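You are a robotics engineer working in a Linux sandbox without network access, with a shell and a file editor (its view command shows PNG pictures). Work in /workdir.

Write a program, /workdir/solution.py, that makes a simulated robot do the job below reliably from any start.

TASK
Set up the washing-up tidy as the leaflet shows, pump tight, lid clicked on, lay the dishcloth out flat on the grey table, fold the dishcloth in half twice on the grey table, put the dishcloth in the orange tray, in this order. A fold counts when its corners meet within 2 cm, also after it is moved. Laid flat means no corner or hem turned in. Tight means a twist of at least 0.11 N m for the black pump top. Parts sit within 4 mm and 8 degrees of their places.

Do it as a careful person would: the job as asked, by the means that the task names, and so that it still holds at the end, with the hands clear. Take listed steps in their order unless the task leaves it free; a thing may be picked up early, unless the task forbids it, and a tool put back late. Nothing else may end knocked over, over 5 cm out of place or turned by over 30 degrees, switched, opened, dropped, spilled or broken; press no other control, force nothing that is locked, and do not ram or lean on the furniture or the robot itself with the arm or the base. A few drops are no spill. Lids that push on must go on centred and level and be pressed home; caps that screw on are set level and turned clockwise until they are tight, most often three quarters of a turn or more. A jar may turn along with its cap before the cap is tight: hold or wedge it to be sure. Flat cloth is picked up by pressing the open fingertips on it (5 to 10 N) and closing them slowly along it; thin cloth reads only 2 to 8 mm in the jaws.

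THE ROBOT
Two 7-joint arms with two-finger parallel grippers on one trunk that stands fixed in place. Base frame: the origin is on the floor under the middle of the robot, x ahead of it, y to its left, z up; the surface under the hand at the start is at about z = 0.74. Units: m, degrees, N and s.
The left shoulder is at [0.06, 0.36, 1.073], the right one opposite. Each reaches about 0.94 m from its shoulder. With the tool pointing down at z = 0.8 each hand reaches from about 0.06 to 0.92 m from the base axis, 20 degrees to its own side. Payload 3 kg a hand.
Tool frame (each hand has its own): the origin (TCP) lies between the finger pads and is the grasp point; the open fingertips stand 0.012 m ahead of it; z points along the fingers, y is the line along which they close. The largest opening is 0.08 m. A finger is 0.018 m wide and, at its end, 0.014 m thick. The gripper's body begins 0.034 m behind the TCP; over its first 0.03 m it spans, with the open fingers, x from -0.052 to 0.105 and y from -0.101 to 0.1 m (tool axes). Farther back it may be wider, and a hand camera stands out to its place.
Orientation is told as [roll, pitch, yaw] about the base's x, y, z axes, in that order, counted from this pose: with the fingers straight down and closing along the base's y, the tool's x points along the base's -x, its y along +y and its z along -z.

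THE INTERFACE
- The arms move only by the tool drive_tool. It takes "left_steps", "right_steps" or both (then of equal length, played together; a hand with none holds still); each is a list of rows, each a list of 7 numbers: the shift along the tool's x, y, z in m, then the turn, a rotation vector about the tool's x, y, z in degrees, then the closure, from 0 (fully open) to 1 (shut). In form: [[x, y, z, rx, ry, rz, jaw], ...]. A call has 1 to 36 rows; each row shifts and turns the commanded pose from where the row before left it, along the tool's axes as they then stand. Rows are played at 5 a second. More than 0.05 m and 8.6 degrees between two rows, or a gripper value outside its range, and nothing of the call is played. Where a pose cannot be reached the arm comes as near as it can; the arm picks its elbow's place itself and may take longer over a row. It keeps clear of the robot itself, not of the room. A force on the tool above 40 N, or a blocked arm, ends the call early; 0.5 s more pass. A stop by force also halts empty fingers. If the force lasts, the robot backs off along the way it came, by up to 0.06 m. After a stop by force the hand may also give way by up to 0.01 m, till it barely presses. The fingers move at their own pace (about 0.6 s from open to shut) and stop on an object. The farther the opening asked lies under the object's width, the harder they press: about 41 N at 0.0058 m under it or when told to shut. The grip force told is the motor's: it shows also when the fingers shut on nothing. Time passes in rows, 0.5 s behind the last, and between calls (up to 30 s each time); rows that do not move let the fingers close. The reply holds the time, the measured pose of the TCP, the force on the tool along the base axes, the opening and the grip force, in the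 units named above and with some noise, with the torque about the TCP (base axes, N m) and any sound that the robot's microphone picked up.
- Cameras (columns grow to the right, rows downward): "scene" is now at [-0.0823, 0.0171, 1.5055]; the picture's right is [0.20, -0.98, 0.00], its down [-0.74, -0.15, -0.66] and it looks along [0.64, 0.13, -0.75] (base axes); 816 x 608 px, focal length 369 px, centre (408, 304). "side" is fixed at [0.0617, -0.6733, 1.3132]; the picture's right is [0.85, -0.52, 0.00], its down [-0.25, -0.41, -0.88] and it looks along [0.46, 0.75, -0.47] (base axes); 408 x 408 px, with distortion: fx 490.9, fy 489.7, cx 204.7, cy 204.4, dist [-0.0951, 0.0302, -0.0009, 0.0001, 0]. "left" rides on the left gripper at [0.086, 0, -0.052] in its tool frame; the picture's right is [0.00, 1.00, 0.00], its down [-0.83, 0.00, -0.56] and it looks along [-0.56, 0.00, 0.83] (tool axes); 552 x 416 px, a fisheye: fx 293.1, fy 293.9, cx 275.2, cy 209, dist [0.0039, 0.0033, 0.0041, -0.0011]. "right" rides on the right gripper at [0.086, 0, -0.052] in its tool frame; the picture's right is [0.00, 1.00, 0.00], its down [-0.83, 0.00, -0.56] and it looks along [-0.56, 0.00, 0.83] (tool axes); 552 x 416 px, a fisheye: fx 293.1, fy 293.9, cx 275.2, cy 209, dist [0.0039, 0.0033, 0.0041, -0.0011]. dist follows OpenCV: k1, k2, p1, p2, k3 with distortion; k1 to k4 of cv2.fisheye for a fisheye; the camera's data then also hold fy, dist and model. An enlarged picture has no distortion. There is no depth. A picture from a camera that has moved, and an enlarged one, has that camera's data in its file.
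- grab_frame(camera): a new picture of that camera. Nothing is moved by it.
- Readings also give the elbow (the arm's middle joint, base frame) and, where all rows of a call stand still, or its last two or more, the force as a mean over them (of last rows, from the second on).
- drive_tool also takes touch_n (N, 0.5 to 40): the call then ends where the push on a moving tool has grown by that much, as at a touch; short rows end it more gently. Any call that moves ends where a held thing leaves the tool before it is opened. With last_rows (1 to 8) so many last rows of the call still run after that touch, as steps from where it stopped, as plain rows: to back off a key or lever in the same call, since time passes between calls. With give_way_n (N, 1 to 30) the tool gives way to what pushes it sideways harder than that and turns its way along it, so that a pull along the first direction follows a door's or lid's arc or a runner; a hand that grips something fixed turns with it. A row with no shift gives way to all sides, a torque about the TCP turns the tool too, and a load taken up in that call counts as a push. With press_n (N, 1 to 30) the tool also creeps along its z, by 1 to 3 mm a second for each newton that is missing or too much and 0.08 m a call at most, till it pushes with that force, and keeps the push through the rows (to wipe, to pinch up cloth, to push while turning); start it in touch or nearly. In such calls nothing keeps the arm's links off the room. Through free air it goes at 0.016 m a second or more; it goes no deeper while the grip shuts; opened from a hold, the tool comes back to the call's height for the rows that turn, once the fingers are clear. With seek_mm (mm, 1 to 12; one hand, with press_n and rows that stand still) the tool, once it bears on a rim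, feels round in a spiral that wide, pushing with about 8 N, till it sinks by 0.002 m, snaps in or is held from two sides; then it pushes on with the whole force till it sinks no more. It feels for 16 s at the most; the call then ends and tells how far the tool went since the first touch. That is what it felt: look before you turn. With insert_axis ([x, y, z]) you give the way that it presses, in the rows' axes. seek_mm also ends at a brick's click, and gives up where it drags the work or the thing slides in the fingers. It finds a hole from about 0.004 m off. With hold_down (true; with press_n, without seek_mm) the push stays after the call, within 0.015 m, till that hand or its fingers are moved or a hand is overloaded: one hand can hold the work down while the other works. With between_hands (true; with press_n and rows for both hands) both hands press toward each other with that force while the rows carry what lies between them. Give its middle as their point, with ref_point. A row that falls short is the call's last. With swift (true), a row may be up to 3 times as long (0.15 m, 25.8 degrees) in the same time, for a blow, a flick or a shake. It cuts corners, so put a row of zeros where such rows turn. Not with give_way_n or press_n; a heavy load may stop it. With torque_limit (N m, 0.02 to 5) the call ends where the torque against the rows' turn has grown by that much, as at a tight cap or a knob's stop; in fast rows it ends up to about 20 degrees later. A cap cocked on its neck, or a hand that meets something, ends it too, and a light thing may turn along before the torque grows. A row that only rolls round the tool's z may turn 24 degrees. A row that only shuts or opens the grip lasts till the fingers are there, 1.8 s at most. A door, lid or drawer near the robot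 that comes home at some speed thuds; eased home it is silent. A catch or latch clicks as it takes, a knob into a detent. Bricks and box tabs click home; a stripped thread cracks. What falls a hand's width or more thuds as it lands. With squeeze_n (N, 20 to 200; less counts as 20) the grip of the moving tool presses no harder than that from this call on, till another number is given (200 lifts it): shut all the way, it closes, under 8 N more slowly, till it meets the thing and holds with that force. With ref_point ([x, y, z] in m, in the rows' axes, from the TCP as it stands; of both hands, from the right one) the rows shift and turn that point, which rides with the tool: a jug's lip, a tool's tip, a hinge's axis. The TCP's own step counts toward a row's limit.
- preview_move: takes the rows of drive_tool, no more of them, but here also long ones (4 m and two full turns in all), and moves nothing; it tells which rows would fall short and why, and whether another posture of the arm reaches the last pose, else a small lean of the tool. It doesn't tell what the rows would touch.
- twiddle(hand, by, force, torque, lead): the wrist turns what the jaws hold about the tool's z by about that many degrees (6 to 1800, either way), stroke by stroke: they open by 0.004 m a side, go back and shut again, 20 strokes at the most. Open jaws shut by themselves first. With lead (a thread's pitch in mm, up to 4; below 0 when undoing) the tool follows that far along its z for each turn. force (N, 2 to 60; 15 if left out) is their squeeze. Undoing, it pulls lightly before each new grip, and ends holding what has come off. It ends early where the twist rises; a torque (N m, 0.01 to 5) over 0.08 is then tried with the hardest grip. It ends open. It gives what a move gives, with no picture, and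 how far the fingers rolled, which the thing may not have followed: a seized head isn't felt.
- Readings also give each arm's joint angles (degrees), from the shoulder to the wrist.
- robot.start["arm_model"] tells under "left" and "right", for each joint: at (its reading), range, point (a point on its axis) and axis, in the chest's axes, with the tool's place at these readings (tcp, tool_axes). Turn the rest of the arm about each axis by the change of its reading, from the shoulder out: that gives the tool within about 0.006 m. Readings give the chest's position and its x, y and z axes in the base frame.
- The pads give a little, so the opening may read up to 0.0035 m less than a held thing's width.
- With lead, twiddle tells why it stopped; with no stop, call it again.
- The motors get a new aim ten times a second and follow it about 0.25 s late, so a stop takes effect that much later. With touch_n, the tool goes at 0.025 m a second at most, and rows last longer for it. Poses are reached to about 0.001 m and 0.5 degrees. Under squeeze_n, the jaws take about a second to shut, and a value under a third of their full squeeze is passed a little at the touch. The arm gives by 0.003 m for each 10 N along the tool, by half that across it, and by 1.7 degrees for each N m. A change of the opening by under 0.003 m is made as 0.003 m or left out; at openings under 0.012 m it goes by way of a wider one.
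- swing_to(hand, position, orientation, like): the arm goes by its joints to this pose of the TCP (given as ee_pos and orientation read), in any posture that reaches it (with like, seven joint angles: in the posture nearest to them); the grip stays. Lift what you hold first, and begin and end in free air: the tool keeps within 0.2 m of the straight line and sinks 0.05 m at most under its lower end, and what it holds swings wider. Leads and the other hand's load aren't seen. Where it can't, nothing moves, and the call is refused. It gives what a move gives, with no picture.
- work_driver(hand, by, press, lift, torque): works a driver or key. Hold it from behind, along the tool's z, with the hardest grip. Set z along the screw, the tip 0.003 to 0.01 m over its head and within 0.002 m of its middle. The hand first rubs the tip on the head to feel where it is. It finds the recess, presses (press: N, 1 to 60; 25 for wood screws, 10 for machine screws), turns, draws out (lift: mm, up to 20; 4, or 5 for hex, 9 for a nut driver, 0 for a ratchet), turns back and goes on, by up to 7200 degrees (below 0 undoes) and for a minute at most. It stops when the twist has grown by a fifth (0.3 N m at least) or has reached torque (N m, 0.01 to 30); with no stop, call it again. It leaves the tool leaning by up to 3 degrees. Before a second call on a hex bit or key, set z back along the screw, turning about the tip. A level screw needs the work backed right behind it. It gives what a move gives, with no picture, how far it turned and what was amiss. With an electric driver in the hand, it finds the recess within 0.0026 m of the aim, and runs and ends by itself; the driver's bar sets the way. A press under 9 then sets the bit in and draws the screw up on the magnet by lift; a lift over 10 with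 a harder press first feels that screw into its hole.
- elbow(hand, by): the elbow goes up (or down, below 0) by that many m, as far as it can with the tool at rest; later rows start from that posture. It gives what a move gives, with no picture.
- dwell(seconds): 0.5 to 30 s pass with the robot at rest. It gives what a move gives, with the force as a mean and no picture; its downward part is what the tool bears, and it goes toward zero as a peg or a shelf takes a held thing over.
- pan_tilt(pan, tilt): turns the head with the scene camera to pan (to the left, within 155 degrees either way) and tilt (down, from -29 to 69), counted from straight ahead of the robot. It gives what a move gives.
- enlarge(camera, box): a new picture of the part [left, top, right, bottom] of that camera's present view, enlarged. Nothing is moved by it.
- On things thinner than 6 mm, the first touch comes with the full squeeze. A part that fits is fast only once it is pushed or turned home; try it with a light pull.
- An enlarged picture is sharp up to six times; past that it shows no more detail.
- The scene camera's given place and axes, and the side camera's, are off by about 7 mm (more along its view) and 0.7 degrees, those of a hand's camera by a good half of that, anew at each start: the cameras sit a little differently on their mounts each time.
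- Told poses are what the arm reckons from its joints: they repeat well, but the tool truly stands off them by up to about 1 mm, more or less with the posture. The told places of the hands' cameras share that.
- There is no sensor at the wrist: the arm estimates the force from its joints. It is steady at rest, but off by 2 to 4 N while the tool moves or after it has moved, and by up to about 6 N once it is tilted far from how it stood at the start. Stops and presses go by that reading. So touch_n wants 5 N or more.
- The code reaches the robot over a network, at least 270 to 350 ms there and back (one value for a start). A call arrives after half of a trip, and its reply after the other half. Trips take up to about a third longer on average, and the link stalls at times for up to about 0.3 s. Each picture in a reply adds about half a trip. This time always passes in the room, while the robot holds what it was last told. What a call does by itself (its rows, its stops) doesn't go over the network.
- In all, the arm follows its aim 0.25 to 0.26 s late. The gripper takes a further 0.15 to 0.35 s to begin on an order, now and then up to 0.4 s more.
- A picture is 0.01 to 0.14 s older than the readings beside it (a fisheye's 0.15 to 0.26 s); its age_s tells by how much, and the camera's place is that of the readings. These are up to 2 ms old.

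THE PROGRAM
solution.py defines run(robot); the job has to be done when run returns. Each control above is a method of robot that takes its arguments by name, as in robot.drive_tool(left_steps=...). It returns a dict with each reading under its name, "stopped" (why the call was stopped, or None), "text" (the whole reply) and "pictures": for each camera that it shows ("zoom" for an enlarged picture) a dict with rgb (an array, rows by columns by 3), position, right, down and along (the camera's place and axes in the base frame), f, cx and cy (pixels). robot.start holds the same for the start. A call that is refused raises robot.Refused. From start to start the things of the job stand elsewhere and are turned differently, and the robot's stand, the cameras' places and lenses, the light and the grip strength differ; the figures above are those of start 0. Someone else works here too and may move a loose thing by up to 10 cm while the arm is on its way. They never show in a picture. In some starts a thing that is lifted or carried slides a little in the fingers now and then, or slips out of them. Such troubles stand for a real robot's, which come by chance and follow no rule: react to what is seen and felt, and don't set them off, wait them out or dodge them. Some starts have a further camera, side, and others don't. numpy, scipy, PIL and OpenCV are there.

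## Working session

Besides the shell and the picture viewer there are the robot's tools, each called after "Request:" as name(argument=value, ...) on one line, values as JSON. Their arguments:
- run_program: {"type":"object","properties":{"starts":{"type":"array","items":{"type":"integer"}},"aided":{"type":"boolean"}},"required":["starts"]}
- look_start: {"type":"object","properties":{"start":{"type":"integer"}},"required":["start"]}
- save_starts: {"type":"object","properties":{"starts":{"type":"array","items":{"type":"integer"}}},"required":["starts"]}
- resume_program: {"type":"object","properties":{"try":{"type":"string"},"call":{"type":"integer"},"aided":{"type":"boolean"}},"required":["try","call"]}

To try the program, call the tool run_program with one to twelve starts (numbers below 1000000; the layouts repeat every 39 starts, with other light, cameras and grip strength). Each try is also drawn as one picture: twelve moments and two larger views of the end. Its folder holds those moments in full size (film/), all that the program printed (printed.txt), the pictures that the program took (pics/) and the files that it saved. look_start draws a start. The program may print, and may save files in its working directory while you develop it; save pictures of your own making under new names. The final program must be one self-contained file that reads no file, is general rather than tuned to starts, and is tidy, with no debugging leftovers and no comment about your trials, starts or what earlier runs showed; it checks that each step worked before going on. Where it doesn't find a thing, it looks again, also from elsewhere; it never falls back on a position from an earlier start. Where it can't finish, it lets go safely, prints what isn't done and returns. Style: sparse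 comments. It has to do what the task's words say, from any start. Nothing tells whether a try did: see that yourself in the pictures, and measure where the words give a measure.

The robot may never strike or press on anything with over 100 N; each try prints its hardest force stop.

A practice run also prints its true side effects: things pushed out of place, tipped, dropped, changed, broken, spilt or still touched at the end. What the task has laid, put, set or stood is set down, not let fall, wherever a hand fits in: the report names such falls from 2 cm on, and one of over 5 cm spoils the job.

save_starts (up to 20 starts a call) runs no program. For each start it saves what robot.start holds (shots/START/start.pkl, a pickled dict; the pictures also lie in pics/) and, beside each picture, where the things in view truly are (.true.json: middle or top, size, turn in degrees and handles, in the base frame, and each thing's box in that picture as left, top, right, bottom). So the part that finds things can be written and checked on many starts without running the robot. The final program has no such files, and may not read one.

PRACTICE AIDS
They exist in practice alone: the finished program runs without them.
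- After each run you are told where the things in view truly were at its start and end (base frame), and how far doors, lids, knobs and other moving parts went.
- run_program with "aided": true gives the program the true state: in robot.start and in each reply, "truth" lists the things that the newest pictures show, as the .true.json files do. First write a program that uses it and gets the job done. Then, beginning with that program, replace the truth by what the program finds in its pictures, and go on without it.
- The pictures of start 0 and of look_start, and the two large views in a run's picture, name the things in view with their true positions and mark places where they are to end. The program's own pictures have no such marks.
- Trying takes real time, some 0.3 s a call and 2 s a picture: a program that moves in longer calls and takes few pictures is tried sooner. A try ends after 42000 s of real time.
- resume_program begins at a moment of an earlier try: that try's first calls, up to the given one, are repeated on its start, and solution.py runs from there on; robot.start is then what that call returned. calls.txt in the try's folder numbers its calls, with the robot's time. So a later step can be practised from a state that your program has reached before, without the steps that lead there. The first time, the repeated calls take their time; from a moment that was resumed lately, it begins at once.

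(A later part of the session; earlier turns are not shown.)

```bash
cd /workdir; cat src/g_courses.py; cat src/e_sheet.py; cat src/h_run.py; cat dev/r_mix.py
```

```text
# ---------------------------------------------------------------- courses for one hand or both

# A way is a list of marks; the jaws close along the bearing `closing`, and `pace` is the length of a row.
Mark = namedtuple('Mark', 'pos closing tilt gap pace')
Step = namedtuple('Step', 'pos axes gap pace')
Course = namedtuple('Course', 'cost steps tag station', defaults=[None, None])
AWKWARD = 19


def steps_of(hand, way, flip, lean=0.0):
    """The fingertips tilt toward the closing bearing and lean to its left; high up, they also lean to keep the wrist in easy reach."""
    pos, closing, tilt, gap, pace = (np.array(column, float) for column in zip(*way))
    ahead, height = heading(closing), pos[:, 2] - TABLE
    axes = spin(tilt[:, None] * np.cross(ahead, UP)) @ spin((lean * ahead.T).T) @ spin((closing + flip)[:, None] * UP) @ tool_axes(0)
    wrist = pos - 0.207 * axes[..., 2] - hand.chain.points[0]
    far = np.clip(norm(wrist) - 0.755, 0, 0.1) * np.clip((height - 0.05) / 0.05, 0, 1)
    near = np.clip(0.28 - wrist[:, 0], 0, 0.11) * np.clip((height - 0.08) / 0.12, 0, 1)
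    ease = far[:, None] * unit(np.cross(wrist, UP)) + near[:, None] * LEFT
    return list(map(Step, pos, spin(300 * ease * (gap == 0)[:, None]) @ axes, gap, pace))


def refined(pos, axes):
    """Paths (first index) with poses put in so that no step is long, and where the given poses now are."""
    more, given = [(pos[0], axes[0])], [0]
    for i in range(len(pos) - 1):
        shift, turn = pos[i + 1] - pos[i], spin_of(axes[i + 1] @ np.swapaxes(axes[i], -1, -2))
        count = int(np.ceil(max(norm(shift).max() / 0.05, norm(turn).max() / 12) - 0.001))
        more += [(pos[i] + n / count * shift, spin(n / count * turn) @ axes[i]) for n in range(1, count + 1)]
        given.append(len(more) - 1)
    return *map(np.array, zip(*more)), np.array(given)


class Crew:
    """Chooses among courses and plays them. A plan gives a course for each hand that takes part."""

    def __init__(self, body, room):
        self.body, self.room, self.hands = body, room, (body.left, body.right)

    def rank(self, hand, courses, without, from_here=False):
        """The courses that the arm follows best, their costs, and the room that they take at each step."""
        level, *solids = self.room.solids('cloth', *without)
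        options = [(c.steps[0].pos, c.steps[0].axes, c.cost, n) for n, c in enumerate(courses)]
        if from_here:
            stations = [Station(cost, hand.pos, hand.axes, hand.pos, hand.q, None, n) for *_, cost, n in options]
        else:
            stations = hand.stations(options, [level] + solids, courses[0].steps[0].gap, 0.05, alone=True, keep=len(options))
        if not stations:
            raise Trouble(f'the {hand.name} hand cannot get there')
        poses = [[(s.above, s.axes)] + courses[s.tag].steps for s in stations]
        pos, axes, given = refined(*(np.array([[pose[i] for pose in row] for row in poses]).swapaxes(0, 1) for i in range(2)))
        q, fine = hand.chain.follow(np.array([s.q for s in stations]), pos, axes)
        cost = (np.array([s.cost for s in stations]) + np.maximum(20 - hand.chain.leeway(q).min(0), 0) / 10
                + np.maximum(50 - q[..., 3].min(0), 0) / 6 + np.maximum(10 - np.abs(q[..., 5]).min(0), 0) / 3 + 40 * ~fine.all(0))
        order = np.argsort(cost)
        keep = order[np.sort(np.unique([stations[i].tag for i in order], return_index=True)[1])][:48]
        q, pos, axes = q[:, keep], pos[:, keep], axes[:, keep]
        table = box(vec(self.room.front + 0.5, 0, TABLE - 0.1), (1, 2, 0.2))
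        fingers = np.array([carried(finger_spheres(step.gap), pos[i], axes[i]) for step, i in zip(courses[0].steps, given[1:])])
        room = np.vstack([clearance(solids + [table], hand.chain.spheres(q)) / 2, clearance(solids + [table], carried(PALM, pos, axes)),
                          clearance(solids, fingers)]).min(0)
        ranked = [courses[stations[i].tag]._replace(station=stations[i]) for i in keep]
        return ranked, cost[keep] + crowding(room) + 40 * (room < 0.003), hand.hull(q[given])

    def together(self, courses, from_here=False):
        """The cheapest plan for both hands, from a function that lists a hand's courses."""
        (lefts, left_costs, left_hulls), (rights, right_costs, right_hulls) = (self.rank(hand, courses(hand), (), from_here) for hand in self.hands)
        apart = np.array([separation(left_hulls[:, i, None], right_hulls).min(0) for i in range(len(lefts))])
        costs = left_costs[:, None] + right_costs + crowding(apart / 2) + 40 * (apart < 0.004)
        i, j = np.unravel_index(costs.argmin(), costs.shape)
        log('   PLAN both %.1f' % costs[i, j], lefts[i].tag, rights[j].tag, 'apart %.3f' % apart[i, j])  #DEV
        if costs[i, j] > AWKWARD:
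            raise Trouble('the hands cannot do that together')
        return dict(zip(self.hands, (lefts[i], rights[j])))

    def alone(self, courses, *without, hands=None):
        best = AWKWARD, None
        for hand in hands or self.hands:
            try:
                ranked, costs, _ = self.rank(hand, courses(hand), without)
            except Trouble:
                continue
            if costs.min() < best[0]:
                best = costs.min(), {hand: ranked[costs.argmin()]}
        if not best[1]:
            raise Trouble('neither hand can do that')
        log('   PLAN %s %.1f' % (next(iter(best[1])).name, best[0]), next(iter(best[1].values())).tag)  #DEV
        return best[1]

    def arrive(self, plan):
        """The hands come one after the other, a little wide of their places, and then to their first steps."""
        self.body.play({hand: [(*hand.aim, 1 - course.steps[0].gap / OPEN)] for hand, course in plan.items()})
        middle, hands = np.mean([course.station.pos for course in plan.values()], 0), list(plan)[::-1]
        hands[0].other.park(self.room.solids())
        for hand in hands:
            station = plan[hand].station
            places = station.above + np.array([0.04, 0.08, 0.12, 0.16])[:, None] * (unit(at_height(station.pos - middle, 0)) + UP / 2)
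            postures, fine = hand.chain.follow(station.q, places, [station.axes] * len(places))
            fine &= clearance(self.room.solids(), hand.hull(postures)) > 0.01
            hand.swing([station._replace(above=p, q=q) for p, q in zip(places[fine], postures[fine])] + [station], self.room.solids())
        self.play({hand: [c.steps[0]._replace(pos=c.station.above), c.steps[0]] for hand, c in plan.items()})

    def play(self, steps, **options):
        """Gives whether a touch has ended the steps; where the cloth slips out, they go on."""
        paths = {hand: [(*hand.aim, hand.jaw)] for hand in steps}
        for goals in zip(*steps.values()):
            goals = dict(zip(steps, goals))
            count = max(max(len(hand.path(goal.pos, goal.axes, goal.pace, 8.0, start=paths[hand][-1])),
                            abs(OPEN * (1 - paths[hand][-1][2]) - goal.gap) / (2 * goal.pace)) for hand, goal in goals.items())
            for hand, goal in goals.items():
                poses = hand.path(goal.pos, goal.axes, 1, 180, round(count), paths[hand][-1])
                jaws = np.linspace(paths[hand][-1][2], 1 - goal.gap / OPEN, len(poses) + 1)[1:]
                paths[hand] += [(pos, axes, jaw) for (pos, axes, _), jaw in zip(poses, jaws)]
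        stopped = self.body.play({hand: path[1:] for hand, path in paths.items()}, **options)['stopped'] or ''
        if 'left the tool' in stopped:
            log('   SLIP')  #DEV
            for hand in steps:
                hand.jaw = 1.0
            done = 1 + np.argmin([norm(step.pos - hand.pos) + 10 * step.gap for step in steps[hand]])
            return done < len(steps[hand]) and self.play({hand: rest[done:] for hand, rest in steps.items()}, **options)
        if stopped and 'touch_n' not in options:
            raise Trouble('a hand was stopped: ' + stopped)
        return bool(stopped)

    def perform(self, plan, first, last=None, **options):
        return self.play({hand: course.steps[first:last] for hand, course in plan.items()}, **options)

    def bear(self, plan, force, last):
        """Goes down to the second step till each hand bears with about that force, and on to the last step at that height."""
        rest = {hand: hand.force[2] for hand in plan}
        sinks = {hand: 0.7 * GIVE * force - 0.009 * norm(hand.axes[:2, 2]) for hand in plan}
        lowered = lambda hand, steps: [step._replace(pos=step.pos - sinks[hand] * UP) for step in steps]
        for _ in range(4):
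            self.play({hand: lowered(hand, course.steps[1:2] * 2) for hand, course in plan.items()})
            missing = {hand: force - (hand.force[2] - rest[hand] + (hand.pos[2] - hand.aim.pos[2]) / GIVE) / 2 for hand in plan}
            if max(map(abs, missing.values())) < 0.3 * force + 0.5:
                break
            sinks = {hand: sinks[hand] + GIVE * missing[hand] for hand in plan}
        self.play({hand: lowered(hand, course.steps[2:last]) for hand, course in plan.items()})

    def check_grip(self, plan, least, most):
        """Backs out unless the jaws of each hand are between these openings."""
        if any(hand.gap > most for hand in plan):
            self.body.play({hand: hand.path(count=3) for hand in plan})
        log('   HELD', [hand.gap for hand in plan])  #DEV
        if not all(least < hand.gap < most for hand in plan):
            self.back_out(plan)
            raise Trouble('the grip has missed')

    def back_out(self, plan):
        self.play({hand: [c.steps[0]._replace(pos=pos) for pos in (hand.pos, c.steps[0].pos, c.station.above)] for hand, c in plan.items()})
# ---------------------------------------------------------------- seeing the cloth

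# The cloth's own frame has x along a short hem and y along a long one; corners are numbered anticlockwise.
CLOTH = vec(0.275, 0.33)
CORNERS = np.array([(0, 0), (1, 0), (1, 1), (0, 1)]) * CLOTH
Tip = namedtuple('Tip', 'pos inward fill misfit')


def soft(depth):
    return np.clip(depth / 0.003 + 0.5, 0, 1)


def plaid(points):
    """Greenness of the cloth at points of its own frame: 1 in the checks, 0 beside it."""
    inside = soft(CLOTH / 2 - np.abs(points - CLOTH / 2)).prod(-1)
    check = soft(np.abs(wrap(points - (0.002, 0.0313), vec(0.0346, 0.0341))) - 0.0037).prod(-1)
    return (inside * (0.26 + 0.74 * check)).astype(np.float32)


def patch(number, along, inward):
    """The pattern on a grid that is counted from one of the corners."""
    return plaid(CORNERS[number] + along[:, None, None] * heading(90 * number)[:2] + inward[:, None] * heading(90 * number + 90)[:2])


def sides_of(quad):
    return norm(np.roll(quad, -1, 0) - quad)


def matched(quad, model):
    """The same corners, in the order of the model's."""
    return min((np.roll(quad, n, 0) for n in range(4)), key=lambda q: norm(q - q.mean(0) - model + model.mean(0)).sum())


class Outline:
    """The cloth as seen from above, in a level picture of 1 mm pixels."""
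    STEP = 0.001

    def __init__(self, view, centre):
        self.grid = ground_grid(at_height(centre, TABLE + 0.003), 0.3, self.STEP)
        self.image = view.sample(self.grid)  #DEV
        red, green, blue = np.log(cv2.GaussianBlur(view.sample(self.grid), (0, 0), 0.9) + 6).transpose(2, 0, 1)
        tint, warmth = green - (red + blue) / 2, green - red
        grey = (np.abs(tint - 0.015) < 0.05) & (np.abs(warmth) < 0.25) & (green > 3.5)
        if grey.any():
            tint, warmth = tint - np.median(tint[grey]), warmth - np.median(warmth[grey])
        checks = cv2.morphologyEx(((tint > 0.17) & (warmth > 0.15)).astype(np.uint8), cv2.MORPH_OPEN, disc(1))
        if checks.sum() < 2000:
            raise Trouble('the dishcloth is not in view')
        mask = cv2.dilate(checks, disc(10)) & (tint > 0.05) & (warmth > 0.03)
        mask = cv2.morphologyEx(cv2.morphologyEx(mask, cv2.MORPH_CLOSE, disc(4)), cv2.MORPH_OPEN, disc(2))
        contour = max(cv2.findContours(mask, cv2.RETR_EXTERNAL, cv2.CHAIN_APPROX_NONE)[0], key=cv2.contourArea)
        self.mask = cv2.drawContours(np.zeros_like(mask), [contour], 0, 1, -1)
        self.green = (np.clip(tint / np.median(tint[checks > 0]), 0, 1) * cv2.dilate(self.mask, disc(3))).astype(np.float32)
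        self.index = contour[:, 0, 1], contour[:, 0, 0]
        self.edge = self.grid[self.index]
        self.share = self.mask.sum() * self.STEP ** 2 / CLOTH.prod()
        self.centre = self.grid[self.mask > 0].mean(0)
        self.whole = view.shows(self.edge) and 0 < contour.min() and contour.max() < len(mask) - 1

    def at(self, points):
        pixels = ((self.grid[0, 0] - points) / self.STEP).astype(np.float32)
        return cv2.remap(self.green, pixels[..., 1], pixels[..., 0], cv2.INTER_LINEAR)

    def spheres(self):
        return balls(self.grid[::25, ::25][self.mask[::25, ::25] > 0] + 0.008 * UP, 0.02)

    def corner(self, pos, inward):
        """How unlike a corner of the cloth this place is, and the place and bisector that fit best."""
        line, search = np.arange(-10, 53) * self.STEP, np.arange(-20, 59) * self.STEP
        weight = (1 / (1 + (np.hypot(*np.meshgrid(line, line)) / 0.05) ** 4)).astype(np.float32)
        patches = [patch(number, line, line) for number in range(4)]
        found = []
        for angle in inward + np.arange(-24, 25, 3):
            a, b = heading(angle - 45), heading(angle + 45)
            seen = self.at(pos + search[:, None, None] * a + search[None, :, None] * b)
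            for pattern in patches + [p.T.copy() for p in patches]:
                misfit, _, (j, i), _ = cv2.minMaxLoc(cv2.matchTemplate(seen, pattern, cv2.TM_SQDIFF, mask=weight))
                found.append((np.sqrt(max(misfit, 0) / (weight ** 2).sum()), pos + (search[i] - line[0]) * a + (search[j] - line[0]) * b, angle))
        return min(found, key=lambda f: f[0])

    def tips(self):
        kernel = disc(20).astype(np.float32)
        fill = cv2.filter2D(self.mask.astype(np.float32), -1, kernel / kernel.sum())[self.index]
        tips = []
        for i in np.flatnonzero((fill <= ndimage.minimum_filter1d(fill, 31, mode='wrap')) & (fill < 0.44)):
            pos = self.edge[i]
            if all(norm(pos - tip.pos) > 0.015 for tip in tips):
                inward = bearing(self.grid[(self.mask > 0) & (norm(self.grid - pos) < 0.025)].mean(0) - pos)
                misfit, *fitted = self.corner(pos, inward)
                tips.append(Tip(*(fitted if misfit < 0.2 else (pos, inward)), fill[i], misfit))
        return tips

    def border(self):
        """The outline in even steps, anticlockwise, with its direction and how unlike a hem the cloth is there."""
        smooth = ndimage.gaussian_filter1d(self.edge, 4, axis=0, mode='wrap')
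        smooth = smooth[::1 if np.cross(smooth, np.roll(smooth, -1, 0))[:, 2].sum() > 0 else -1]
        along = np.r_[0, np.cumsum(norm(np.diff(smooth, axis=0)))]
        line = np.stack([np.interp(np.arange(0, along[-1], self.STEP), along, c) for c in smooth.T], -1)
        ahead = unit(ndimage.gaussian_filter1d(line, 7, axis=0, order=1, mode='wrap'))
        strip = line[:, None] + np.arange(-11, 44)[:, None] * self.STEP * np.cross(UP, ahead)[:, None]
        seen = self.at(np.pad(strip, ((20, 19), (0, 0), (0, 0)), mode='wrap'))
        patterns = [patch(number, np.arange(first, first + 40) * self.STEP, np.arange(-6, 38) * self.STEP) for number in range(4) for first in range(100, 134, 2)]
        misfit = np.min([cv2.matchTemplate(seen, pattern, cv2.TM_SQDIFF).min(1) for pattern in patterns], 0)
        return line, ahead, np.sqrt(np.maximum(misfit, 0) / patterns[0].size)

    def hems(self):
        """Pairs of tips, clockwise, that may be the two ends of one hem, the likeliest first."""
        tips, (line, ahead, misfit) = self.tips(), self.border()
        places = np.array([norm(line - tip.pos).argmin() for tip in tips])
        dents = np.maximum(wrap(bearing(ahead) - bearing(np.roll(ahead, -1, 0))), 0) / 100
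        pairs = []
        for first, place in zip(tips, places):
            steps = (places - place) % len(line)
            for second, count in zip(tips, steps):
                if 150 < count < 380 and norm(first.pos - second.pos) > 0.125:
                    arc = np.arange(place + 20, place + count - 20) % len(line)
                    kinks = sum(0.44 - tip.fill for tip, n in zip(tips, steps) if 15 < n < count - 15)
                    ends = np.sort([(tip.misfit, tip.fill) for tip in (first, second)], 0) * [(3, 3), (5, 22)]
                    score = 13 - ends.sum() - 12 * np.minimum(misfit[arc], 0.3).mean() - dents[arc].sum() - 3 * kinks - 0.023 * max(250 - count, 0)
                    pairs.append((score, second, first))
        return [pair[1:] for pair in sorted(pairs, key=lambda pair: -pair[0])]

    def quad(self):
        """Where straight lines fitted to the four sides meet: near left, near right, far right, far left."""
        rect = cv2.boxPoints(cv2.minAreaRect((self.edge[:, :2] * 1000).astype(np.float32))) / 1000
        lines = []
        for a, b in zip(rect, np.roll(rect, -1, 0)):
            along = unit(b - a)
            out = vec(along[1], -along[0])
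            s, d = (self.edge[:, :2] - a) @ along / norm(b - a), (self.edge[:, :2] - a) @ out
            side = (s > 0.15) & (s < 0.85) & (np.abs(d) < 0.04)
            slope, offset = np.polyfit(s[side], d[side], 1) if side.sum() > 20 else (0, 0)
            lines.append((a + offset * out, b - a + slope * out))
        quad = np.array([vec(p + u * np.linalg.solve(np.c_[u, -v], q - p)[0], TABLE) for (p, u), (q, v) in zip(lines, lines[1:] + lines[:1])])
        quad = quad[np.argsort(bearing(quad - quad.mean(0)))]
        return np.roll(quad, -(np.roll(quad, -1, 0) - quad)[:, 1].argmin(), 0)

    def near_side(self):
        """The quad, narrowed to where its near side really is straight."""
        quad = self.quad()
        along = unit(quad[1] - quad[0])
        offsets = self.edge - quad[0]
        reach = (offsets @ along)[np.abs(offsets @ np.cross(UP, along)) < 0.008]
        return np.clip([reach.min(initial=1), reach.max(initial=0)], 0, sides_of(quad)[0])

    def flaw(self):
        """The worst of the signs that the cloth is not flat, each as a share of what passes."""
        quad, (line, _, misfit) = self.quad(), self.border()
        inward = bearing(unit(np.roll(quad, 1, 0) - quad) + unit(np.roll(quad, -1, 0) - quad))
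        signs = [(1 - self.share) / 0.05, np.abs(np.sort(sides_of(quad)) - np.repeat(CLOTH, 2)).max() / 0.008,
                 misfit[norm(line[:, None] - quad).min(1) > 0.035].max() / 0.23, *(self.corner(*c)[0] / 0.15 for c in zip(quad, inward))]
        log('   flaws', np.round(signs, 2), np.round(sides_of(quad) * 1000))  #DEV
        return max(signs)
def run(robot):
    body, room = Body(robot), Room()
    eyes = Eyes(body, room)
    jobs = {'setting up the tidy': Tidy, 'laying out, folding and stowing the dishcloth': Laundry}
    if start_no() in _LOG.get('cloth first', ()): jobs = dict(list(jobs.items())[::-1])  #DEV
    try:
        eyes.explore()
        for job, worker in list(jobs.items()):
            worker(body, room, eyes).work()
            del jobs[job]
            log('DONE', job)  #DEV
        print('The tidy is set up and the folded dishcloth is in the tray.')
    except (Trouble, robot.Refused) as trouble:
        log('FAILED', trouble)  #DEV
        print(f'Not done: {"; ".join(jobs)} ({trouble}).')
    for hand in (body.left, body.right):
        with suppress(Trouble):
            hand.park(room.solids())
_look = Eyes.look
def look(self, wide=False):
    got = {}
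    call = self.body.call
    def spy(control, **a):
        got['r'] = call(control, **a); return got['r']
    self.body.call = spy
    try: sight = _look(self, wide)
    finally: del self.body.call
    if _LOG.get('keep') and 'runs' in os.getcwd():
        p = dict(got['r']['pictures']['left' if wide else 'zoom']); p['rgb'] = cv2.imencode('.png', np.asarray(p['rgb'], np.uint8))[1]
        with open('sights.pkl', 'ab') as f:
            pickle.dump(dict(tag=_LOG['keep'], n=_LOG['n'], wide=wide, picture=p, holder=self.hand.axes, tcp=self.hand.pos, gap=self.hand.gap, mount=self.mount, grey=self.grey,
                             truth={NAMES.get(k, k): v for k, v in _LOG['truth'].items()}, things={k: tuple(v) for k, v in self.room.things.items()},
                             edges=(self.room.front, self.room.wall), fitted=list(self.room.fitted), load=self.hand.load), f)
    return sight
Eyes.look = look
def topple(tidy, name, grip, origin, random):
    hand, room = tidy.hand, tidy.room
    solids, options = room.solids()[1:], []
    for k in range(150):
        yaw = random.uniform(0, 360); foot = origin.pos + random.normal(0, 0.02 + k / 3000, 3) * (1, 1, 0)
        if foot[0] < room.front + 0.09 or clearance(solids, spheres_of(name, toppled(name, foot + ROUND[name][-1][-1] / 2 * heading(yaw), yaw))) < 0.008: continue
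        for roll in range(0, 360, 90):
            pose = Pose(at_height(foot, TABLE + ROUND[name][0][0] * np.sin(np.radians(55))), spin(yaw * UP) @ spin([0, 55, 0]) @ spin(roll * UP))
            options.append((*tool_on(pose, grip), k / 50, yaw))
    station = hand.swing(hand.stations(options, room.solids(), OPEN, 0.1), room.solids())
    tidy.lower(station.pos, 0.008); hand.set_gap(OPEN); tidy.origin, hand.load = None, np.zeros((0, 4))
    hand.move(station.above)
    log('TOPPLED', name, 'toward', round(station.tag))
    return station.tag
_run, _pick = run, Tidy.pick
def pick(self, name, stations, width):
    origin = self.room.things[name]
    grip = _pick(self, name, stations, width)
    if name in _LOG.get('topple', []) and not lies(origin):
        _LOG['topple'].remove(name)
        topple(self, name, grip, origin, np.random.default_rng(start_no()))
        raise Trouble('toppled ' + name)
    return grip
Tidy.pick = pick
def run(robot):
    n = start_no(); _LOG['keep'] = 'x'
    _LOG['cap'] = 2200; _LOG['cloth first'] = range(1000, 2000)
    if 2000 <= n < 3000:
        _LOG['topple'] = [['bottle', 'tin'], ['brush', 'tin'], ['bottle', 'brush']][n % 3]; Laundry.work = lambda self: None
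    if 1000 <= n < 2000: Tidy.work = lambda self: None
    try: _run(robot)
    except TimeoutError: log('FAILED cap'); print('cap')
    C, op, top = true_cloth()
    print('corners apart %.0f mm, open %.2f' % (1000 * norm(C[:, None] - C).max(), op))
```

```bash
cd /workdir; cat src/a_core.py; cat src/b_room.py
```

```text
"""Sets up the washing-up tidy, lays the dishcloth flat, folds it twice and puts it in the tray."""
from collections import namedtuple
from contextlib import suppress

import cv2
import numpy as np
from scipy import ndimage
from scipy.optimize import least_squares
from scipy.spatial.transform import Rotation

TABLE = 0.74
AHEAD, LEFT, UP = np.eye(3)
OPEN = 0.08
GIVE = 0.00045  # m per N that the arm yields downward


class Trouble(Exception):
    """A step did not work out."""


# ---------------------------------------------------------------- geometry

def vec(*parts):
    return np.hstack(parts).astype(float)


def norm(v):
    return np.linalg.norm(v, axis=-1)


def unit(v):
    return v / np.maximum(norm(v), 1e-12)[..., None]


def wrap(angle, period=360.0):
    return (angle + period / 2) % period - period / 2


def heading(angle):
    a = np.radians(angle)
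    return np.stack([np.cos(a), np.sin(a), np.zeros_like(a)], -1)


def bearing(v):
    return np.degrees(np.arctan2(v[..., 1], v[..., 0]))


def at_height(p, z):
    return vec(p[:2], z)


def spin(rotvec):
    return Rotation.from_rotvec(rotvec, degrees=True).as_matrix()


def spin_of(matrix):
    return Rotation.from_matrix(matrix).as_rotvec(degrees=True)


def tool_axes(yaw, pitch=0.0, roll=0.0):
    return Rotation.from_euler('xyz', [roll, pitch, yaw], degrees=True).as_matrix() * [-1, 1, -1]


def apply(matrix, v):
    return (matrix @ v[..., None])[..., 0]


def spins(rotvecs):
    return spin(rotvecs.reshape(-1, 3)).reshape(rotvecs.shape + (3,))


def lattice(*ranges):
    return np.stack(np.meshgrid(*ranges, indexing='ij'), -1).reshape(-1, len(ranges))


def balls(points, radius=0.0):
    points = np.atleast_2d(points)
    return np.c_[points, np.full(len(points), radius)]


# ---------------------------------------------------------------- obstacles

def box(centre, size, axes=np.eye(3)):
    def distance(points):
        d = np.abs((points - centre) @ axes) - np.asarray(size) / 2
        return norm(np.maximum(d, 0)) + np.minimum(d.max(-1), 0)
    return distance


def cylinder(foot, axis, radius, low, high):
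    def distance(points):
        d = points - foot
        along = d @ axis
        across = np.sqrt(np.maximum((d * d).sum(-1) - along ** 2, 0)) - radius
        beyond = np.maximum(low - along, along - high)
        return np.hypot(np.maximum(across, 0), np.maximum(beyond, 0)) + np.minimum(np.maximum(across, beyond), 0)
    return distance


def half_space(point, normal):
    return lambda points: (points - point) @ normal


def cluster(spheres):
    def distance(points):
        squares = (points ** 2).sum(-1)[..., None] - 2 * points @ spheres[:, :3].T + (spheres[:, :3] ** 2).sum(-1)
        return (np.sqrt(np.maximum(squares, 0)) - spheres[:, 3]).min(-1)
    return distance


def clearance(solids, spheres):
    """Least distance of each set of spheres (..., n, 4) from the solids."""
    least = np.full(spheres.shape[:-2], 1.0)
    for solid in solids:
        least = np.minimum(least, (solid(spheres[..., :3]) - spheres[..., 3]).min(-1))
    return least


def separation(first, second):
    """Least distance between two sets of spheres (..., n, 4)."""
    a, b = first[..., :3], second[..., :3]
    squares = (a ** 2).sum(-1)[..., :, None] - 2 * a @ np.swapaxes(b, -1, -2) + (b ** 2).sum(-1)[..., None, :]
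    return (np.sqrt(np.maximum(squares, 0)) - first[..., :, None, 3] - second[..., None, :, 3]).min((-1, -2))


def carried(spheres, pos, axes):
    centres = spheres[:, :3] @ np.swapaxes(axes, -1, -2) + pos[..., None, :]
    return np.concatenate([centres, np.broadcast_to(spheres[:, 3:], centres.shape[:-1] + (1,))], -1)


def finger_spheres(gap):
    outline = [(0, 0.012), (0.014, 0.012), (0, -0.002), (0.016, -0.002), (0.021, -0.014), (0.027, -0.027)]
    return balls([(x, side * (gap / 2 + y), z) for side in (-1, 1) for x in (-0.009, 0, 0.009) for y, z in outline])


PALM = np.vstack([
    balls(lattice([-0.012, 0.012], np.linspace(-0.093, 0.093, 15), [-0.043]), 0.009),
    balls(lattice([0], np.linspace(-0.082, 0.082, 7), [-0.062, -0.09]), 0.022),
    balls(lattice([-0.043], [-0.008, 0.008], [-0.051, -0.073]), 0.01),
    balls([(0.094, 0, -0.062)], 0.021),
    balls(np.linspace((0.03, 0, -0.09), (0.075, 0, -0.07), 5), 0.009),
    balls(lattice([0], [0], [-0.125, -0.155, -0.2]), 0.046),
    balls(lattice([0], [-0.075, 0.075], [-0.13]), 0.026)])
HULL = np.vstack([PALM[PALM[:, 3] > 0.02], balls(lattice([0], [-0.035, 0, 0.035], [-0.012]), 0.025), balls((-0.038, 0, -0.062), 0.019)])


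# ---------------------------------------------------------------- kinematics

class Chain:
    """Kinematics of one arm, for many postures at once (angles in degrees)."""

    def __init__(self, model, chest, chest_axes, side):
        frame = np.array(chest_axes, float).T
        self.at = np.array(model['at'], float)
        self.low, self.high = np.array(model['range'], float).T
        self.points = np.array(model['point']) @ frame.T + chest
        self.axes = unit(np.array(model['axis']) @ frame.T)
        self.tcp = frame @ model['tcp'] + chest
        self.tool = Rotation.from_matrix(frame @ np.array(model['tool_axes']).T).as_matrix()
        shoulder, _, upper, elbow, wrist, _, last = self.points
        ahead = self.axes[4] * np.sign(self.axes[4] @ (wrist - elbow))
        inward = -side * self.axes[5]
        self.flesh = {
            2: np.vstack([balls(np.linspace(shoulder, upper, 4)[1:], 0.075), balls(elbow + side * 0.05 * self.axes[3], 0.066)]),
            3: np.vstack([balls(elbow - side * 0.05 * self.axes[3], 0.066), balls(wrist - 0.37 * ahead, 0.07)]),
            4: np.vstack([balls([wrist - d * ahead for d in (0.3, 0.24)], 0.064),
                          balls([wrist - d * ahead + s * inward for d, s in ((0.18, 0.04), (0.12, 0.07), (0.06, 0.08))], 0.052),
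                          balls(wrist + 0.07 * inward, 0.061)]),
            5: np.vstack([balls(np.linspace(wrist, last - 0.145 * self.tool[:, 2], 3), 0.054), balls(last - 0.045 * self.tool[:, 2], 0.05)])}

    def links(self, q):
        turn, shift, frames = np.eye(3), np.zeros(3), []
        for i in range(7):
            a = np.radians(q[..., i] - self.at[i])[..., None, None]
            k = np.cross(np.eye(3), self.axes[i])
            step = np.eye(3) + np.sin(a) * k + (1 - np.cos(a)) * (k @ k)
            shift = shift + apply(turn, self.points[i] - step @ self.points[i])
            turn = turn @ step
            frames.append((turn, shift))
        return frames

    def pose(self, q):
        turn, shift = self.links(q)[-1]
        return turn @ self.tcp + shift, turn @ self.tool

    def spheres(self, q):
        frames = self.links(q)
        return np.concatenate([carried(s, frames[i][1], frames[i][0]) for i, s in self.flesh.items()], -2)

    def approach(self, q, pos, axes, rounds, swivel=None):
        """Least joint motion toward the pose; with swivel, the elbow goes that far out of the arm's upright plane."""
        for _ in range(rounds):
            frames = self.links(q)
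            points = np.stack([turn @ p + shift for (turn, shift), p in zip(frames, self.points)], -2)
            hinges = np.stack([turn @ a for (turn, _), a in zip(frames, self.axes)], -2)
            turn, shift = frames[-1]
            now = turn @ self.tcp + shift
            twist = 0.5 * np.cross(turn @ self.tool, axes, axis=-2).sum(-1)
            error = np.concatenate([pos - now, 0.3 * twist], -1)
            slope = np.concatenate([np.cross(hinges, now[..., None, :] - points), 0.3 * hinges], -1)
            if swivel is not None:
                across = unit(np.cross(UP, points[..., 4, :] - self.points[0]))
                out = ((points[..., 3, :] - self.points[0]) * across).sum(-1)
                lever = (np.cross(hinges, points[..., 3:4, :] - points) * across[..., None, :]).sum(-1) * (np.arange(7) < 3)
                error = np.concatenate([error, 0.3 * (swivel - out)[..., None]], -1)
                slope = np.concatenate([slope, 0.3 * lever[..., None]], -1)
            damped = np.swapaxes(slope, -1, -2) @ slope + 2e-5 * np.eye(error.shape[-1])
            step = np.degrees(slope @ np.linalg.solve(damped, error[..., None]))[..., 0]
            q = q + step / np.maximum(np.abs(step).max(-1, keepdims=True) / 25, 1)
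        return q

    def solve(self, pos, axes, swivel):
        wrist = pos - 0.207 * axes[..., 2] - self.points[0]
        q = np.zeros(pos.shape[:-1] + (7,)) + [0, 0, 0, 120, 0, 60, 0]
        q[..., 0] = bearing(wrist) * self.axes[0, 2]
        q[..., 1] = np.interp(norm(wrist[..., :2]), [0.3, 0.55, 0.8], [-35, 5, 65])
        q[..., 3] = np.interp(norm(wrist), [0.3, 0.55, 0.8], [165, 125, 45])
        for _ in range(2):
            turn, _ = self.links(q)[-1]
            now = turn @ self.tool
            rest = np.swapaxes(now, -1, -2) @ axes
            roll = np.degrees(np.arctan2(rest[..., 1, 0] - rest[..., 0, 1], rest[..., 0, 0] + rest[..., 1, 1]))
            q[..., 6] += roll * np.sign(self.axes[6] @ self.tool[:, 2])
            q = self.approach(q, pos, axes, 9, swivel)
        middle = (self.low + self.high) / 2
        return self.approach(middle + wrap(q - middle), pos, axes, 3)

    def follow(self, q, positions, axes):
        """Postures along a path (first index), and for each step whether the arm gets there in comfort."""
        path = []
        for p, a in zip(positions, axes):
            q = self.approach(q, p, a, 3)
            path.append(q)
        path = np.array(path)
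        p, a = self.pose(path)
        reached = (norm(p - positions) < 0.001) & (np.abs(a - axes).max((-1, -2)) < 0.01)
        return path, reached & (self.leeway(path) > 3) & (path[..., 3] > 30)

    def leeway(self, q):
        return np.minimum(q - self.low, self.high - q).min(-1)


# ---------------------------------------------------------------- the robot

Pose = namedtuple('Pose', 'pos axes')
Station = namedtuple('Station', 'cost pos axes above q room tag')


class Hand:
    def __init__(self, body, name, side):
        start = body.robot.start
        self.body, self.name, self.side = body, name, side
        self.chain = Chain(start['arm_model'][name], np.array(start['chest position']), start['chest axes'], side)
        self.load = np.zeros((0, 4))
        self.read(start)
        self.aim = Pose(self.pos, self.axes)
        self.jaw = self.closure

    def read(self, reply):
        if self.name + '_ee_pos' in reply:
            self.pos, angles, self.force, self.torque, self.q = (
                np.array(reply[f'{self.name}_{key}'], float) for key in ('ee_pos', 'orientation', 'ft_force', 'ft_torque', 'joint angles'))
            self.axes = tool_axes(*angles[::-1])
            self.gap = reply[self.name + '_finger_gap']
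            self.closure = 1.0 if reply[self.name + '_grasp_force'] > 5 else float(np.clip(1 - self.gap / OPEN, 0, 1))

    @property
    def other(self):
        return self.body.right if self.side > 0 else self.body.left

    def spheres(self, q, load=None):
        load = self.load if load is None else load
        own = np.vstack([PALM, finger_spheres(self.gap), load])
        return np.concatenate([self.chain.spheres(q), carried(own, *self.chain.pose(q))], -2)

    def hull(self, q):
        return np.concatenate([self.chain.spheres(q), carried(HULL, *self.chain.pose(q))], -2)

    def bulk(self):
        return cluster(self.hull(self.q))

    def stations(self, options, solids, gap, rise, margin=0.003, load=None, near=(), alone=False, keep=40):
        """Ranks tool poses (pos, axes, cost, tag) that can be reached straight down from `rise` above.

        The solids in `near` only have to clear the palm and the arm.
        """
        if not options:
            return []
        pos, axes, cost = (np.array([o[i] for o in options], float) for i in range(3))
        fingers = finger_spheres(gap) if load is None else np.vstack([finger_spheres(gap), load])
        solids, near, mate = list(solids), list(near), [] if alone else [self.other.bulk()]
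        room = clearance(solids + near, carried(PALM, pos, axes))
        for share in (0, 0.15, 0.4, 1):
            ok = room > margin
            lifted = pos[ok] + share * rise * UP
            room[ok] = np.minimum(room[ok], clearance(solids, carried(fingers, lifted, axes[ok])))
            if share:
                room[ok] = np.minimum(room[ok], clearance(solids + near, carried(PALM, lifted, axes[ok])))
        wrist = norm(pos - 0.207 * axes[..., 2] - self.chain.points[0])
        usable = np.flatnonzero((room > margin) & (wrist < 0.81))
        order = usable[np.argsort((cost + crowding(room))[usable])]
        found = []
        for first in range(0, len(order), keep):
            swivels = -self.side * np.array([0, 0.07, 0.15, -0.07])
            index = np.repeat(order[first:first + keep], len(swivels))
            swivel = np.tile(swivels, len(index) // len(swivels))
            heights = np.linspace(0, rise, 2 + int(rise / 0.03))[:, None, None] * UP
            q = self.chain.solve(pos[index], axes[index], swivel)
            path, fine = self.chain.follow(q, pos[index] + heights, np.broadcast_to(axes[index], (len(heights),) + axes[index].shape))
            arm_room = clearance(solids + near + mate, self.chain.spheres(path)).min(0)
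            hand_room = clearance(mate, carried(PALM, pos[index] + heights, axes[index])).min(0)
            strain = (np.maximum(15 - self.chain.leeway(path).min(0), 0) / 10 + np.maximum(12 - np.abs(path[..., 5]).min(0), 0) / 6
                      + np.maximum(45 - path[..., 3].min(0), 0) / 15 + np.abs(path[-1] - self.q).max(-1) / 300 + (q[:, 2] / 90) ** 2)
            total = cost[index] + crowding(room[index]) + crowding(np.minimum(arm_room, hand_room) / 2) + strain
            for k in np.flatnonzero(fine.all(0) & (arm_room > margin + 0.003) & (hand_room > 0.01)):
                i = index[k]
                found.append(Station(total[k], pos[i], axes[i], pos[i] + rise * UP, path[-1, k], room[i], options[i][3]))
            if len(found) > 5:
                break
        return sorted(found, key=lambda s: s.cost)

    def swing_room(self, start, end, solids, level):
        """Clearance of a move by the joints, or -1 if it strays or tips what is held."""
        q = np.linspace(start, end, 3 + int(np.abs(end - start).max() / 4))
        pos, axes = self.chain.pose(q)
        line = np.linspace(pos[0], pos[-1], 20)
        stray = norm(pos[:, None] - line).min(1).max() > 0.17 or pos[:, 2].min() < min(pos[0, 2], pos[-1, 2]) - 0.04
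        if stray or (level and (axes[:, 2] @ axes[0, 2]).min() < np.cos(np.radians(level))):
            return -1
        room = clearance(solids, self.spheres(q))
        needed = np.minimum(np.minimum(room[0] + 0.002 * np.arange(len(q)), room[-1] + 0.002 * np.arange(len(q))[::-1]) - 0.003, 0.025)
        return (room - needed).min()

    def route(self, goal, solids, level, detour):
        solids = list(solids) + [self.other.bulk()]
        if not detour and self.swing_room(self.q, goal, solids, level) > 0:
            return [goal]
        (start_pos, start_axes), (end_pos, end_axes) = self.chain.pose(self.q), self.chain.pose(goal)
        random = np.random.default_rng(detour)
        for attempt in range(13 * detour, 60):
            count = 1 + attempt % 3
            shares = (np.arange(count) + random.uniform(0.2, 0.8, count) if attempt > 2 else np.arange(count) + 0.5) / count
            q = self.q + shares[:, None] * (goal - self.q)
            pos = start_pos + shares[:, None] * (end_pos - start_pos)
            pos = pos + [0, -0.03 * self.side, 0.03] + random.uniform(-1, 1, (count, 3)) * min(0.004 * attempt, 0.12) + 0.002 * attempt * UP
            axes = self.chain.pose(q)[1]
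            if level:
                lean = np.cross(apply(axes, start_axes[2]), UP)
                axes = spin(np.degrees(np.arcsin(np.clip(norm(lean), 0, 1)))[:, None] * unit(lean)) @ axes
            q = self.chain.approach(q, pos, axes, 8)
            stops = [self.q, *q, goal]
            free = self.chain.leeway(q).min() > 3 and clearance(solids, self.spheres(q)).min() > 0.02
            if free and all(self.swing_room(a, b, solids, level) > 0 for a, b in zip(stops, stops[1:])):
                return stops[1:]
        return None

    def swing(self, stations, solids, level=None):
        """Goes above the first of the stations to which there is a free way."""
        queue = [(station, 0) for station in stations[:8]]
        for station, detour in queue:
            route = self.route(station.q, solids, level, detour)
            if route is None:
                continue
            try:
                for q in route:
                    pos, axes = (station.above, station.axes) if q is route[-1] else self.chain.pose(q)
                    angles = Rotation.from_matrix(axes * [-1, 1, -1]).as_euler('xyz', degrees=True)
                    reply = self.body.call('swing_to', hand=self.name, position=pos.tolist(), orientation=angles.tolist(), like=q.tolist())
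                    self.aim = Pose(self.pos, self.axes) if reply['stopped'] else Pose(pos, axes)
                    if reply['stopped']:
                        raise Trouble(f'the {self.name} arm was stopped: {reply["stopped"]}')
                return station
            except self.body.robot.Refused as e:
                log('   REFUSED', e)  #DEV
                queue.append((station, detour + 1))
        raise Trouble(f'there is no free way for the {self.name} arm')

    def go_home(self, solids):
        pos = vec(0.4, 0.36 if self.side > 0 else -0.48, 1.1)
        if norm(self.pos - pos) > 0.03:
            self.swing(self.stations([(pos, tool_axes(yaw), abs(yaw) / 50, None) for yaw in (0, -20, 20)], solids, self.gap, 0.0), solids)

    def park(self, solids):
        try:
            self.go_home(solids)
        except Trouble:
            self.other.go_home(solids)
            self.go_home(solids)

    def rows(self, poses):
        rows = []
        for pos, axes, jaw in poses:
            rows.append([*((pos - self.aim.pos) @ self.aim.axes).tolist(), *spin_of(self.aim.axes.T @ axes).tolist(), float(jaw)])
            self.aim, self.jaw = Pose(pos, axes), float(jaw)
        return rows

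    def resync(self, stopped, pressed):
        """Rows count from the commanded pose, which stops and presses shift."""
        if stopped:
            self.aim = Pose(self.pos, self.axes)
            if abs(self.closure - self.jaw) > 0.05:
                self.jaw = self.closure
        elif pressed:
            self.aim = Pose(self.pos - GIVE * self.force[2] * UP, self.aim.axes)
        elif norm(self.force) < 7 and (norm(self.aim.pos - self.pos) > 0.005 or norm(spin_of(self.aim.axes @ self.axes.T)) > 1.5):
            self.aim = Pose(self.pos, self.axes)

    def path(self, pos=None, axes=None, step=0.03, turn=7.0, count=1, start=None):
        start = start or self.aim
        shift = np.zeros(3) if pos is None else pos - start[0]
        rotvec = np.zeros(3) if axes is None else spin_of(axes @ start[1].T)
        count = int(max(count, np.ceil(norm(shift) / step), np.ceil(norm(rotvec) / turn)))
        return [(start[0] + s * shift, spin(s * rotvec) @ start[1], self.jaw) for s in np.arange(1, count + 1) / count]

    def move(self, pos=None, axes=None, step=0.03, turn=7.0, count=1, **options):
        return self.body.play({self: self.path(pos, axes, step, turn, count)}, **options)

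    def set_gap(self, gap, **options):
        self.jaw = float(np.clip(1 - gap / OPEN, 0, 1))
        return self.move(**options)

    def press(self, force, rows, **options):
        return self.move(count=rows, press_n=force, insert_axis=(-UP @ self.axes).tolist(), **options)


def crowding(room):
    return 3 * np.exp(-np.maximum(room, 0) / 0.007)


class Body:
    def __init__(self, robot):
        self.robot = robot
        self.left, self.right = Hand(self, 'left', 1), Hand(self, 'right', -1)
        self.heard = ''

    def call(self, control, **arguments):
        reply = getattr(self.robot, control)(**arguments)
        self.left.read(reply)
        self.right.read(reply)
        self.heard += str(reply.get('heard') or '')
        trace(self, control, arguments, reply)  #DEV
        return reply

    def play(self, paths, **options):
        rows = {hand.name + '_steps': hand.rows(poses) for hand, poses in paths.items()}
        for first in range(0, len(next(iter(rows.values()))), 36):
            reply = self.call('drive_tool', **{key: r[first:first + 36] for key, r in rows.items()}, **options)
            if reply['stopped']:
                break
        for hand in paths:
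            hand.resync(reply['stopped'], 'press_n' in options)
        return reply
# ---------------------------------------------------------------- the things

# Round parts as stacked cylinders (radius, from, to) on their own z axis; the pump's spout lies along its x.
ROUND = {
    'bottle': [(0.025, 0, 0.076), (0.02, 0.076, 0.082), (0.013, 0.082, 0.0993)],
    'dish': [(0.028, 0, 0.028)],
    'brush': [(0.0235, 0, 0.03), (0.016, 0.03, 0.064)],
    'tin': [(0.022, 0, 0.075)],
    'lid': [(0.0225, 0, 0.017)],
    'pump': [(0.003, 0, 0.05), (0.017, 0.05, 0.066), (0.01, 0.066, 0.09)]}
BOXES = {'base': (0.216, 0.08, 0.022), 'block': (0.048, 0.048, 0.056), 'tray': (0.19, 0.24, 0.022)}
WELLS = {'bottle': (-0.07, 0.026), 'dish': (0.0, 0.029), 'tin': (0.07, 0.023)}
STACKED = {'pump': ('bottle', 0.04), 'brush': ('dish', 0.004), 'lid': ('tin', 0.069)}
# In the leaflet's order: the heights to grip each part at, its width there, and how much higher it stands on the rim of its seat.
Part = namedtuple('Part', 'grips width rim')
PARTS = {'bottle': Part((0.069, 0.074), 0.05, 0.016), 'pump': Part((0.062,), 0.034, 0.0095), 'dish': Part((0.029,), 0.056, 0.016),
         'brush': Part((0.052,), 0.032, 0.024), 'tin': Part((0.052, 0.062), 0.044, 0.016), 'lid': Part((0.0185,), 0.045, 0.006)}
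WELL_FLOOR = 0.006
COLLAR = 0.058


def upright(pos, yaw=0.0):
    return Pose(np.array(pos, float), spin(yaw * UP))


def on(pose, local):
    return pose.pos + np.asarray(local, float) @ pose.axes.T


def solids_of(name, pose):
    if name in BOXES:
        return [box(on(pose, UP * BOXES[name][2] / 2), BOXES[name], pose.axes)]
    solids = [cylinder(pose.pos, pose.axes[:, 2], *part) for part in ROUND[name]]
    if name == 'pump':
        solids.append(box(on(pose, (0.02, 0, 0.086)), (0.028, 0.008, 0.008), pose.axes))
    return solids


def spheres_of(name, pose):
    rims = [(r * np.cos(a), r * np.sin(a), z) for r, *ends in ROUND[name] for z in ends for a in np.arange(8) * np.pi / 4]
    return balls(on(pose, rims), 0.002)


class Room:
    """What is known of where things are. The table stands square to the robot, between a wall on the left and a counter."""

    def __init__(self):
        self.things, self.fitted, self.lifted, self.offered = {}, [], set(), None
        self.front, self.wall = 0.24, 0.53
        self.cloth = np.zeros((0, 4))

    def solids(self, *without):
        solids = [half_space(TABLE * UP, UP), half_space(vec(0, self.wall, 0), vec(0, -1, 0)),
                  half_space(vec(self.front + 0.71, 0, 0), vec(-1, 0, 0)),
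                  box(vec(self.front + 0.4, self.wall - 1.4, 0.5), (0.9, 1.0, 0.86)),
                  box(vec(-0.03, 0, TABLE / 2), (0.36, 1.1, TABLE)), cylinder(vec(-0.15, 0, 0), UP, 0.1, 0, 1.7)]
        if 'base' not in self.things:
            return solids + [box(vec(0.7, 0.1, TABLE), (0.9, 1.2, 0.25)), box(vec(0.9, 0.3, TABLE), (0.4, 0.8, 0.56))]
        solids.append(box(vec(self.leaflet_foot() + 0.096, self.wall - 0.29, TABLE + 0.1325), (0.012, 0.58, 0.335), spin([0, 36, 0])))
        if len(self.cloth) and 'cloth' not in without:
            solids.append(cluster(self.cloth))
        return solids + [s for name, pose in self.things.items() if name not in without for s in solids_of(name, pose)]

    def leaflet_foot(self):
        """The leaflet leans back from a line behind the base."""
        return max(self.front + 0.45, on(self.things['base'], lattice([-0.108, 0.108], [-0.04, 0.04], [0]))[:, 0].max())

    def seat(self, name):
        if name in WELLS:
            return on(self.things['base'], (WELLS[name][0], 0, WELL_FLOOR))
        holder, height = STACKED[name]
        return self.things[holder].pos + height * UP

    def place(self, name, pose):
        """Notes where a thing is; what is fitted to the base goes along with it."""
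        self.things[name] = pose
        for part in self.fitted * (name == 'base'):
            self.things[part] = Pose(self.seat(part), self.things[part].axes)
```

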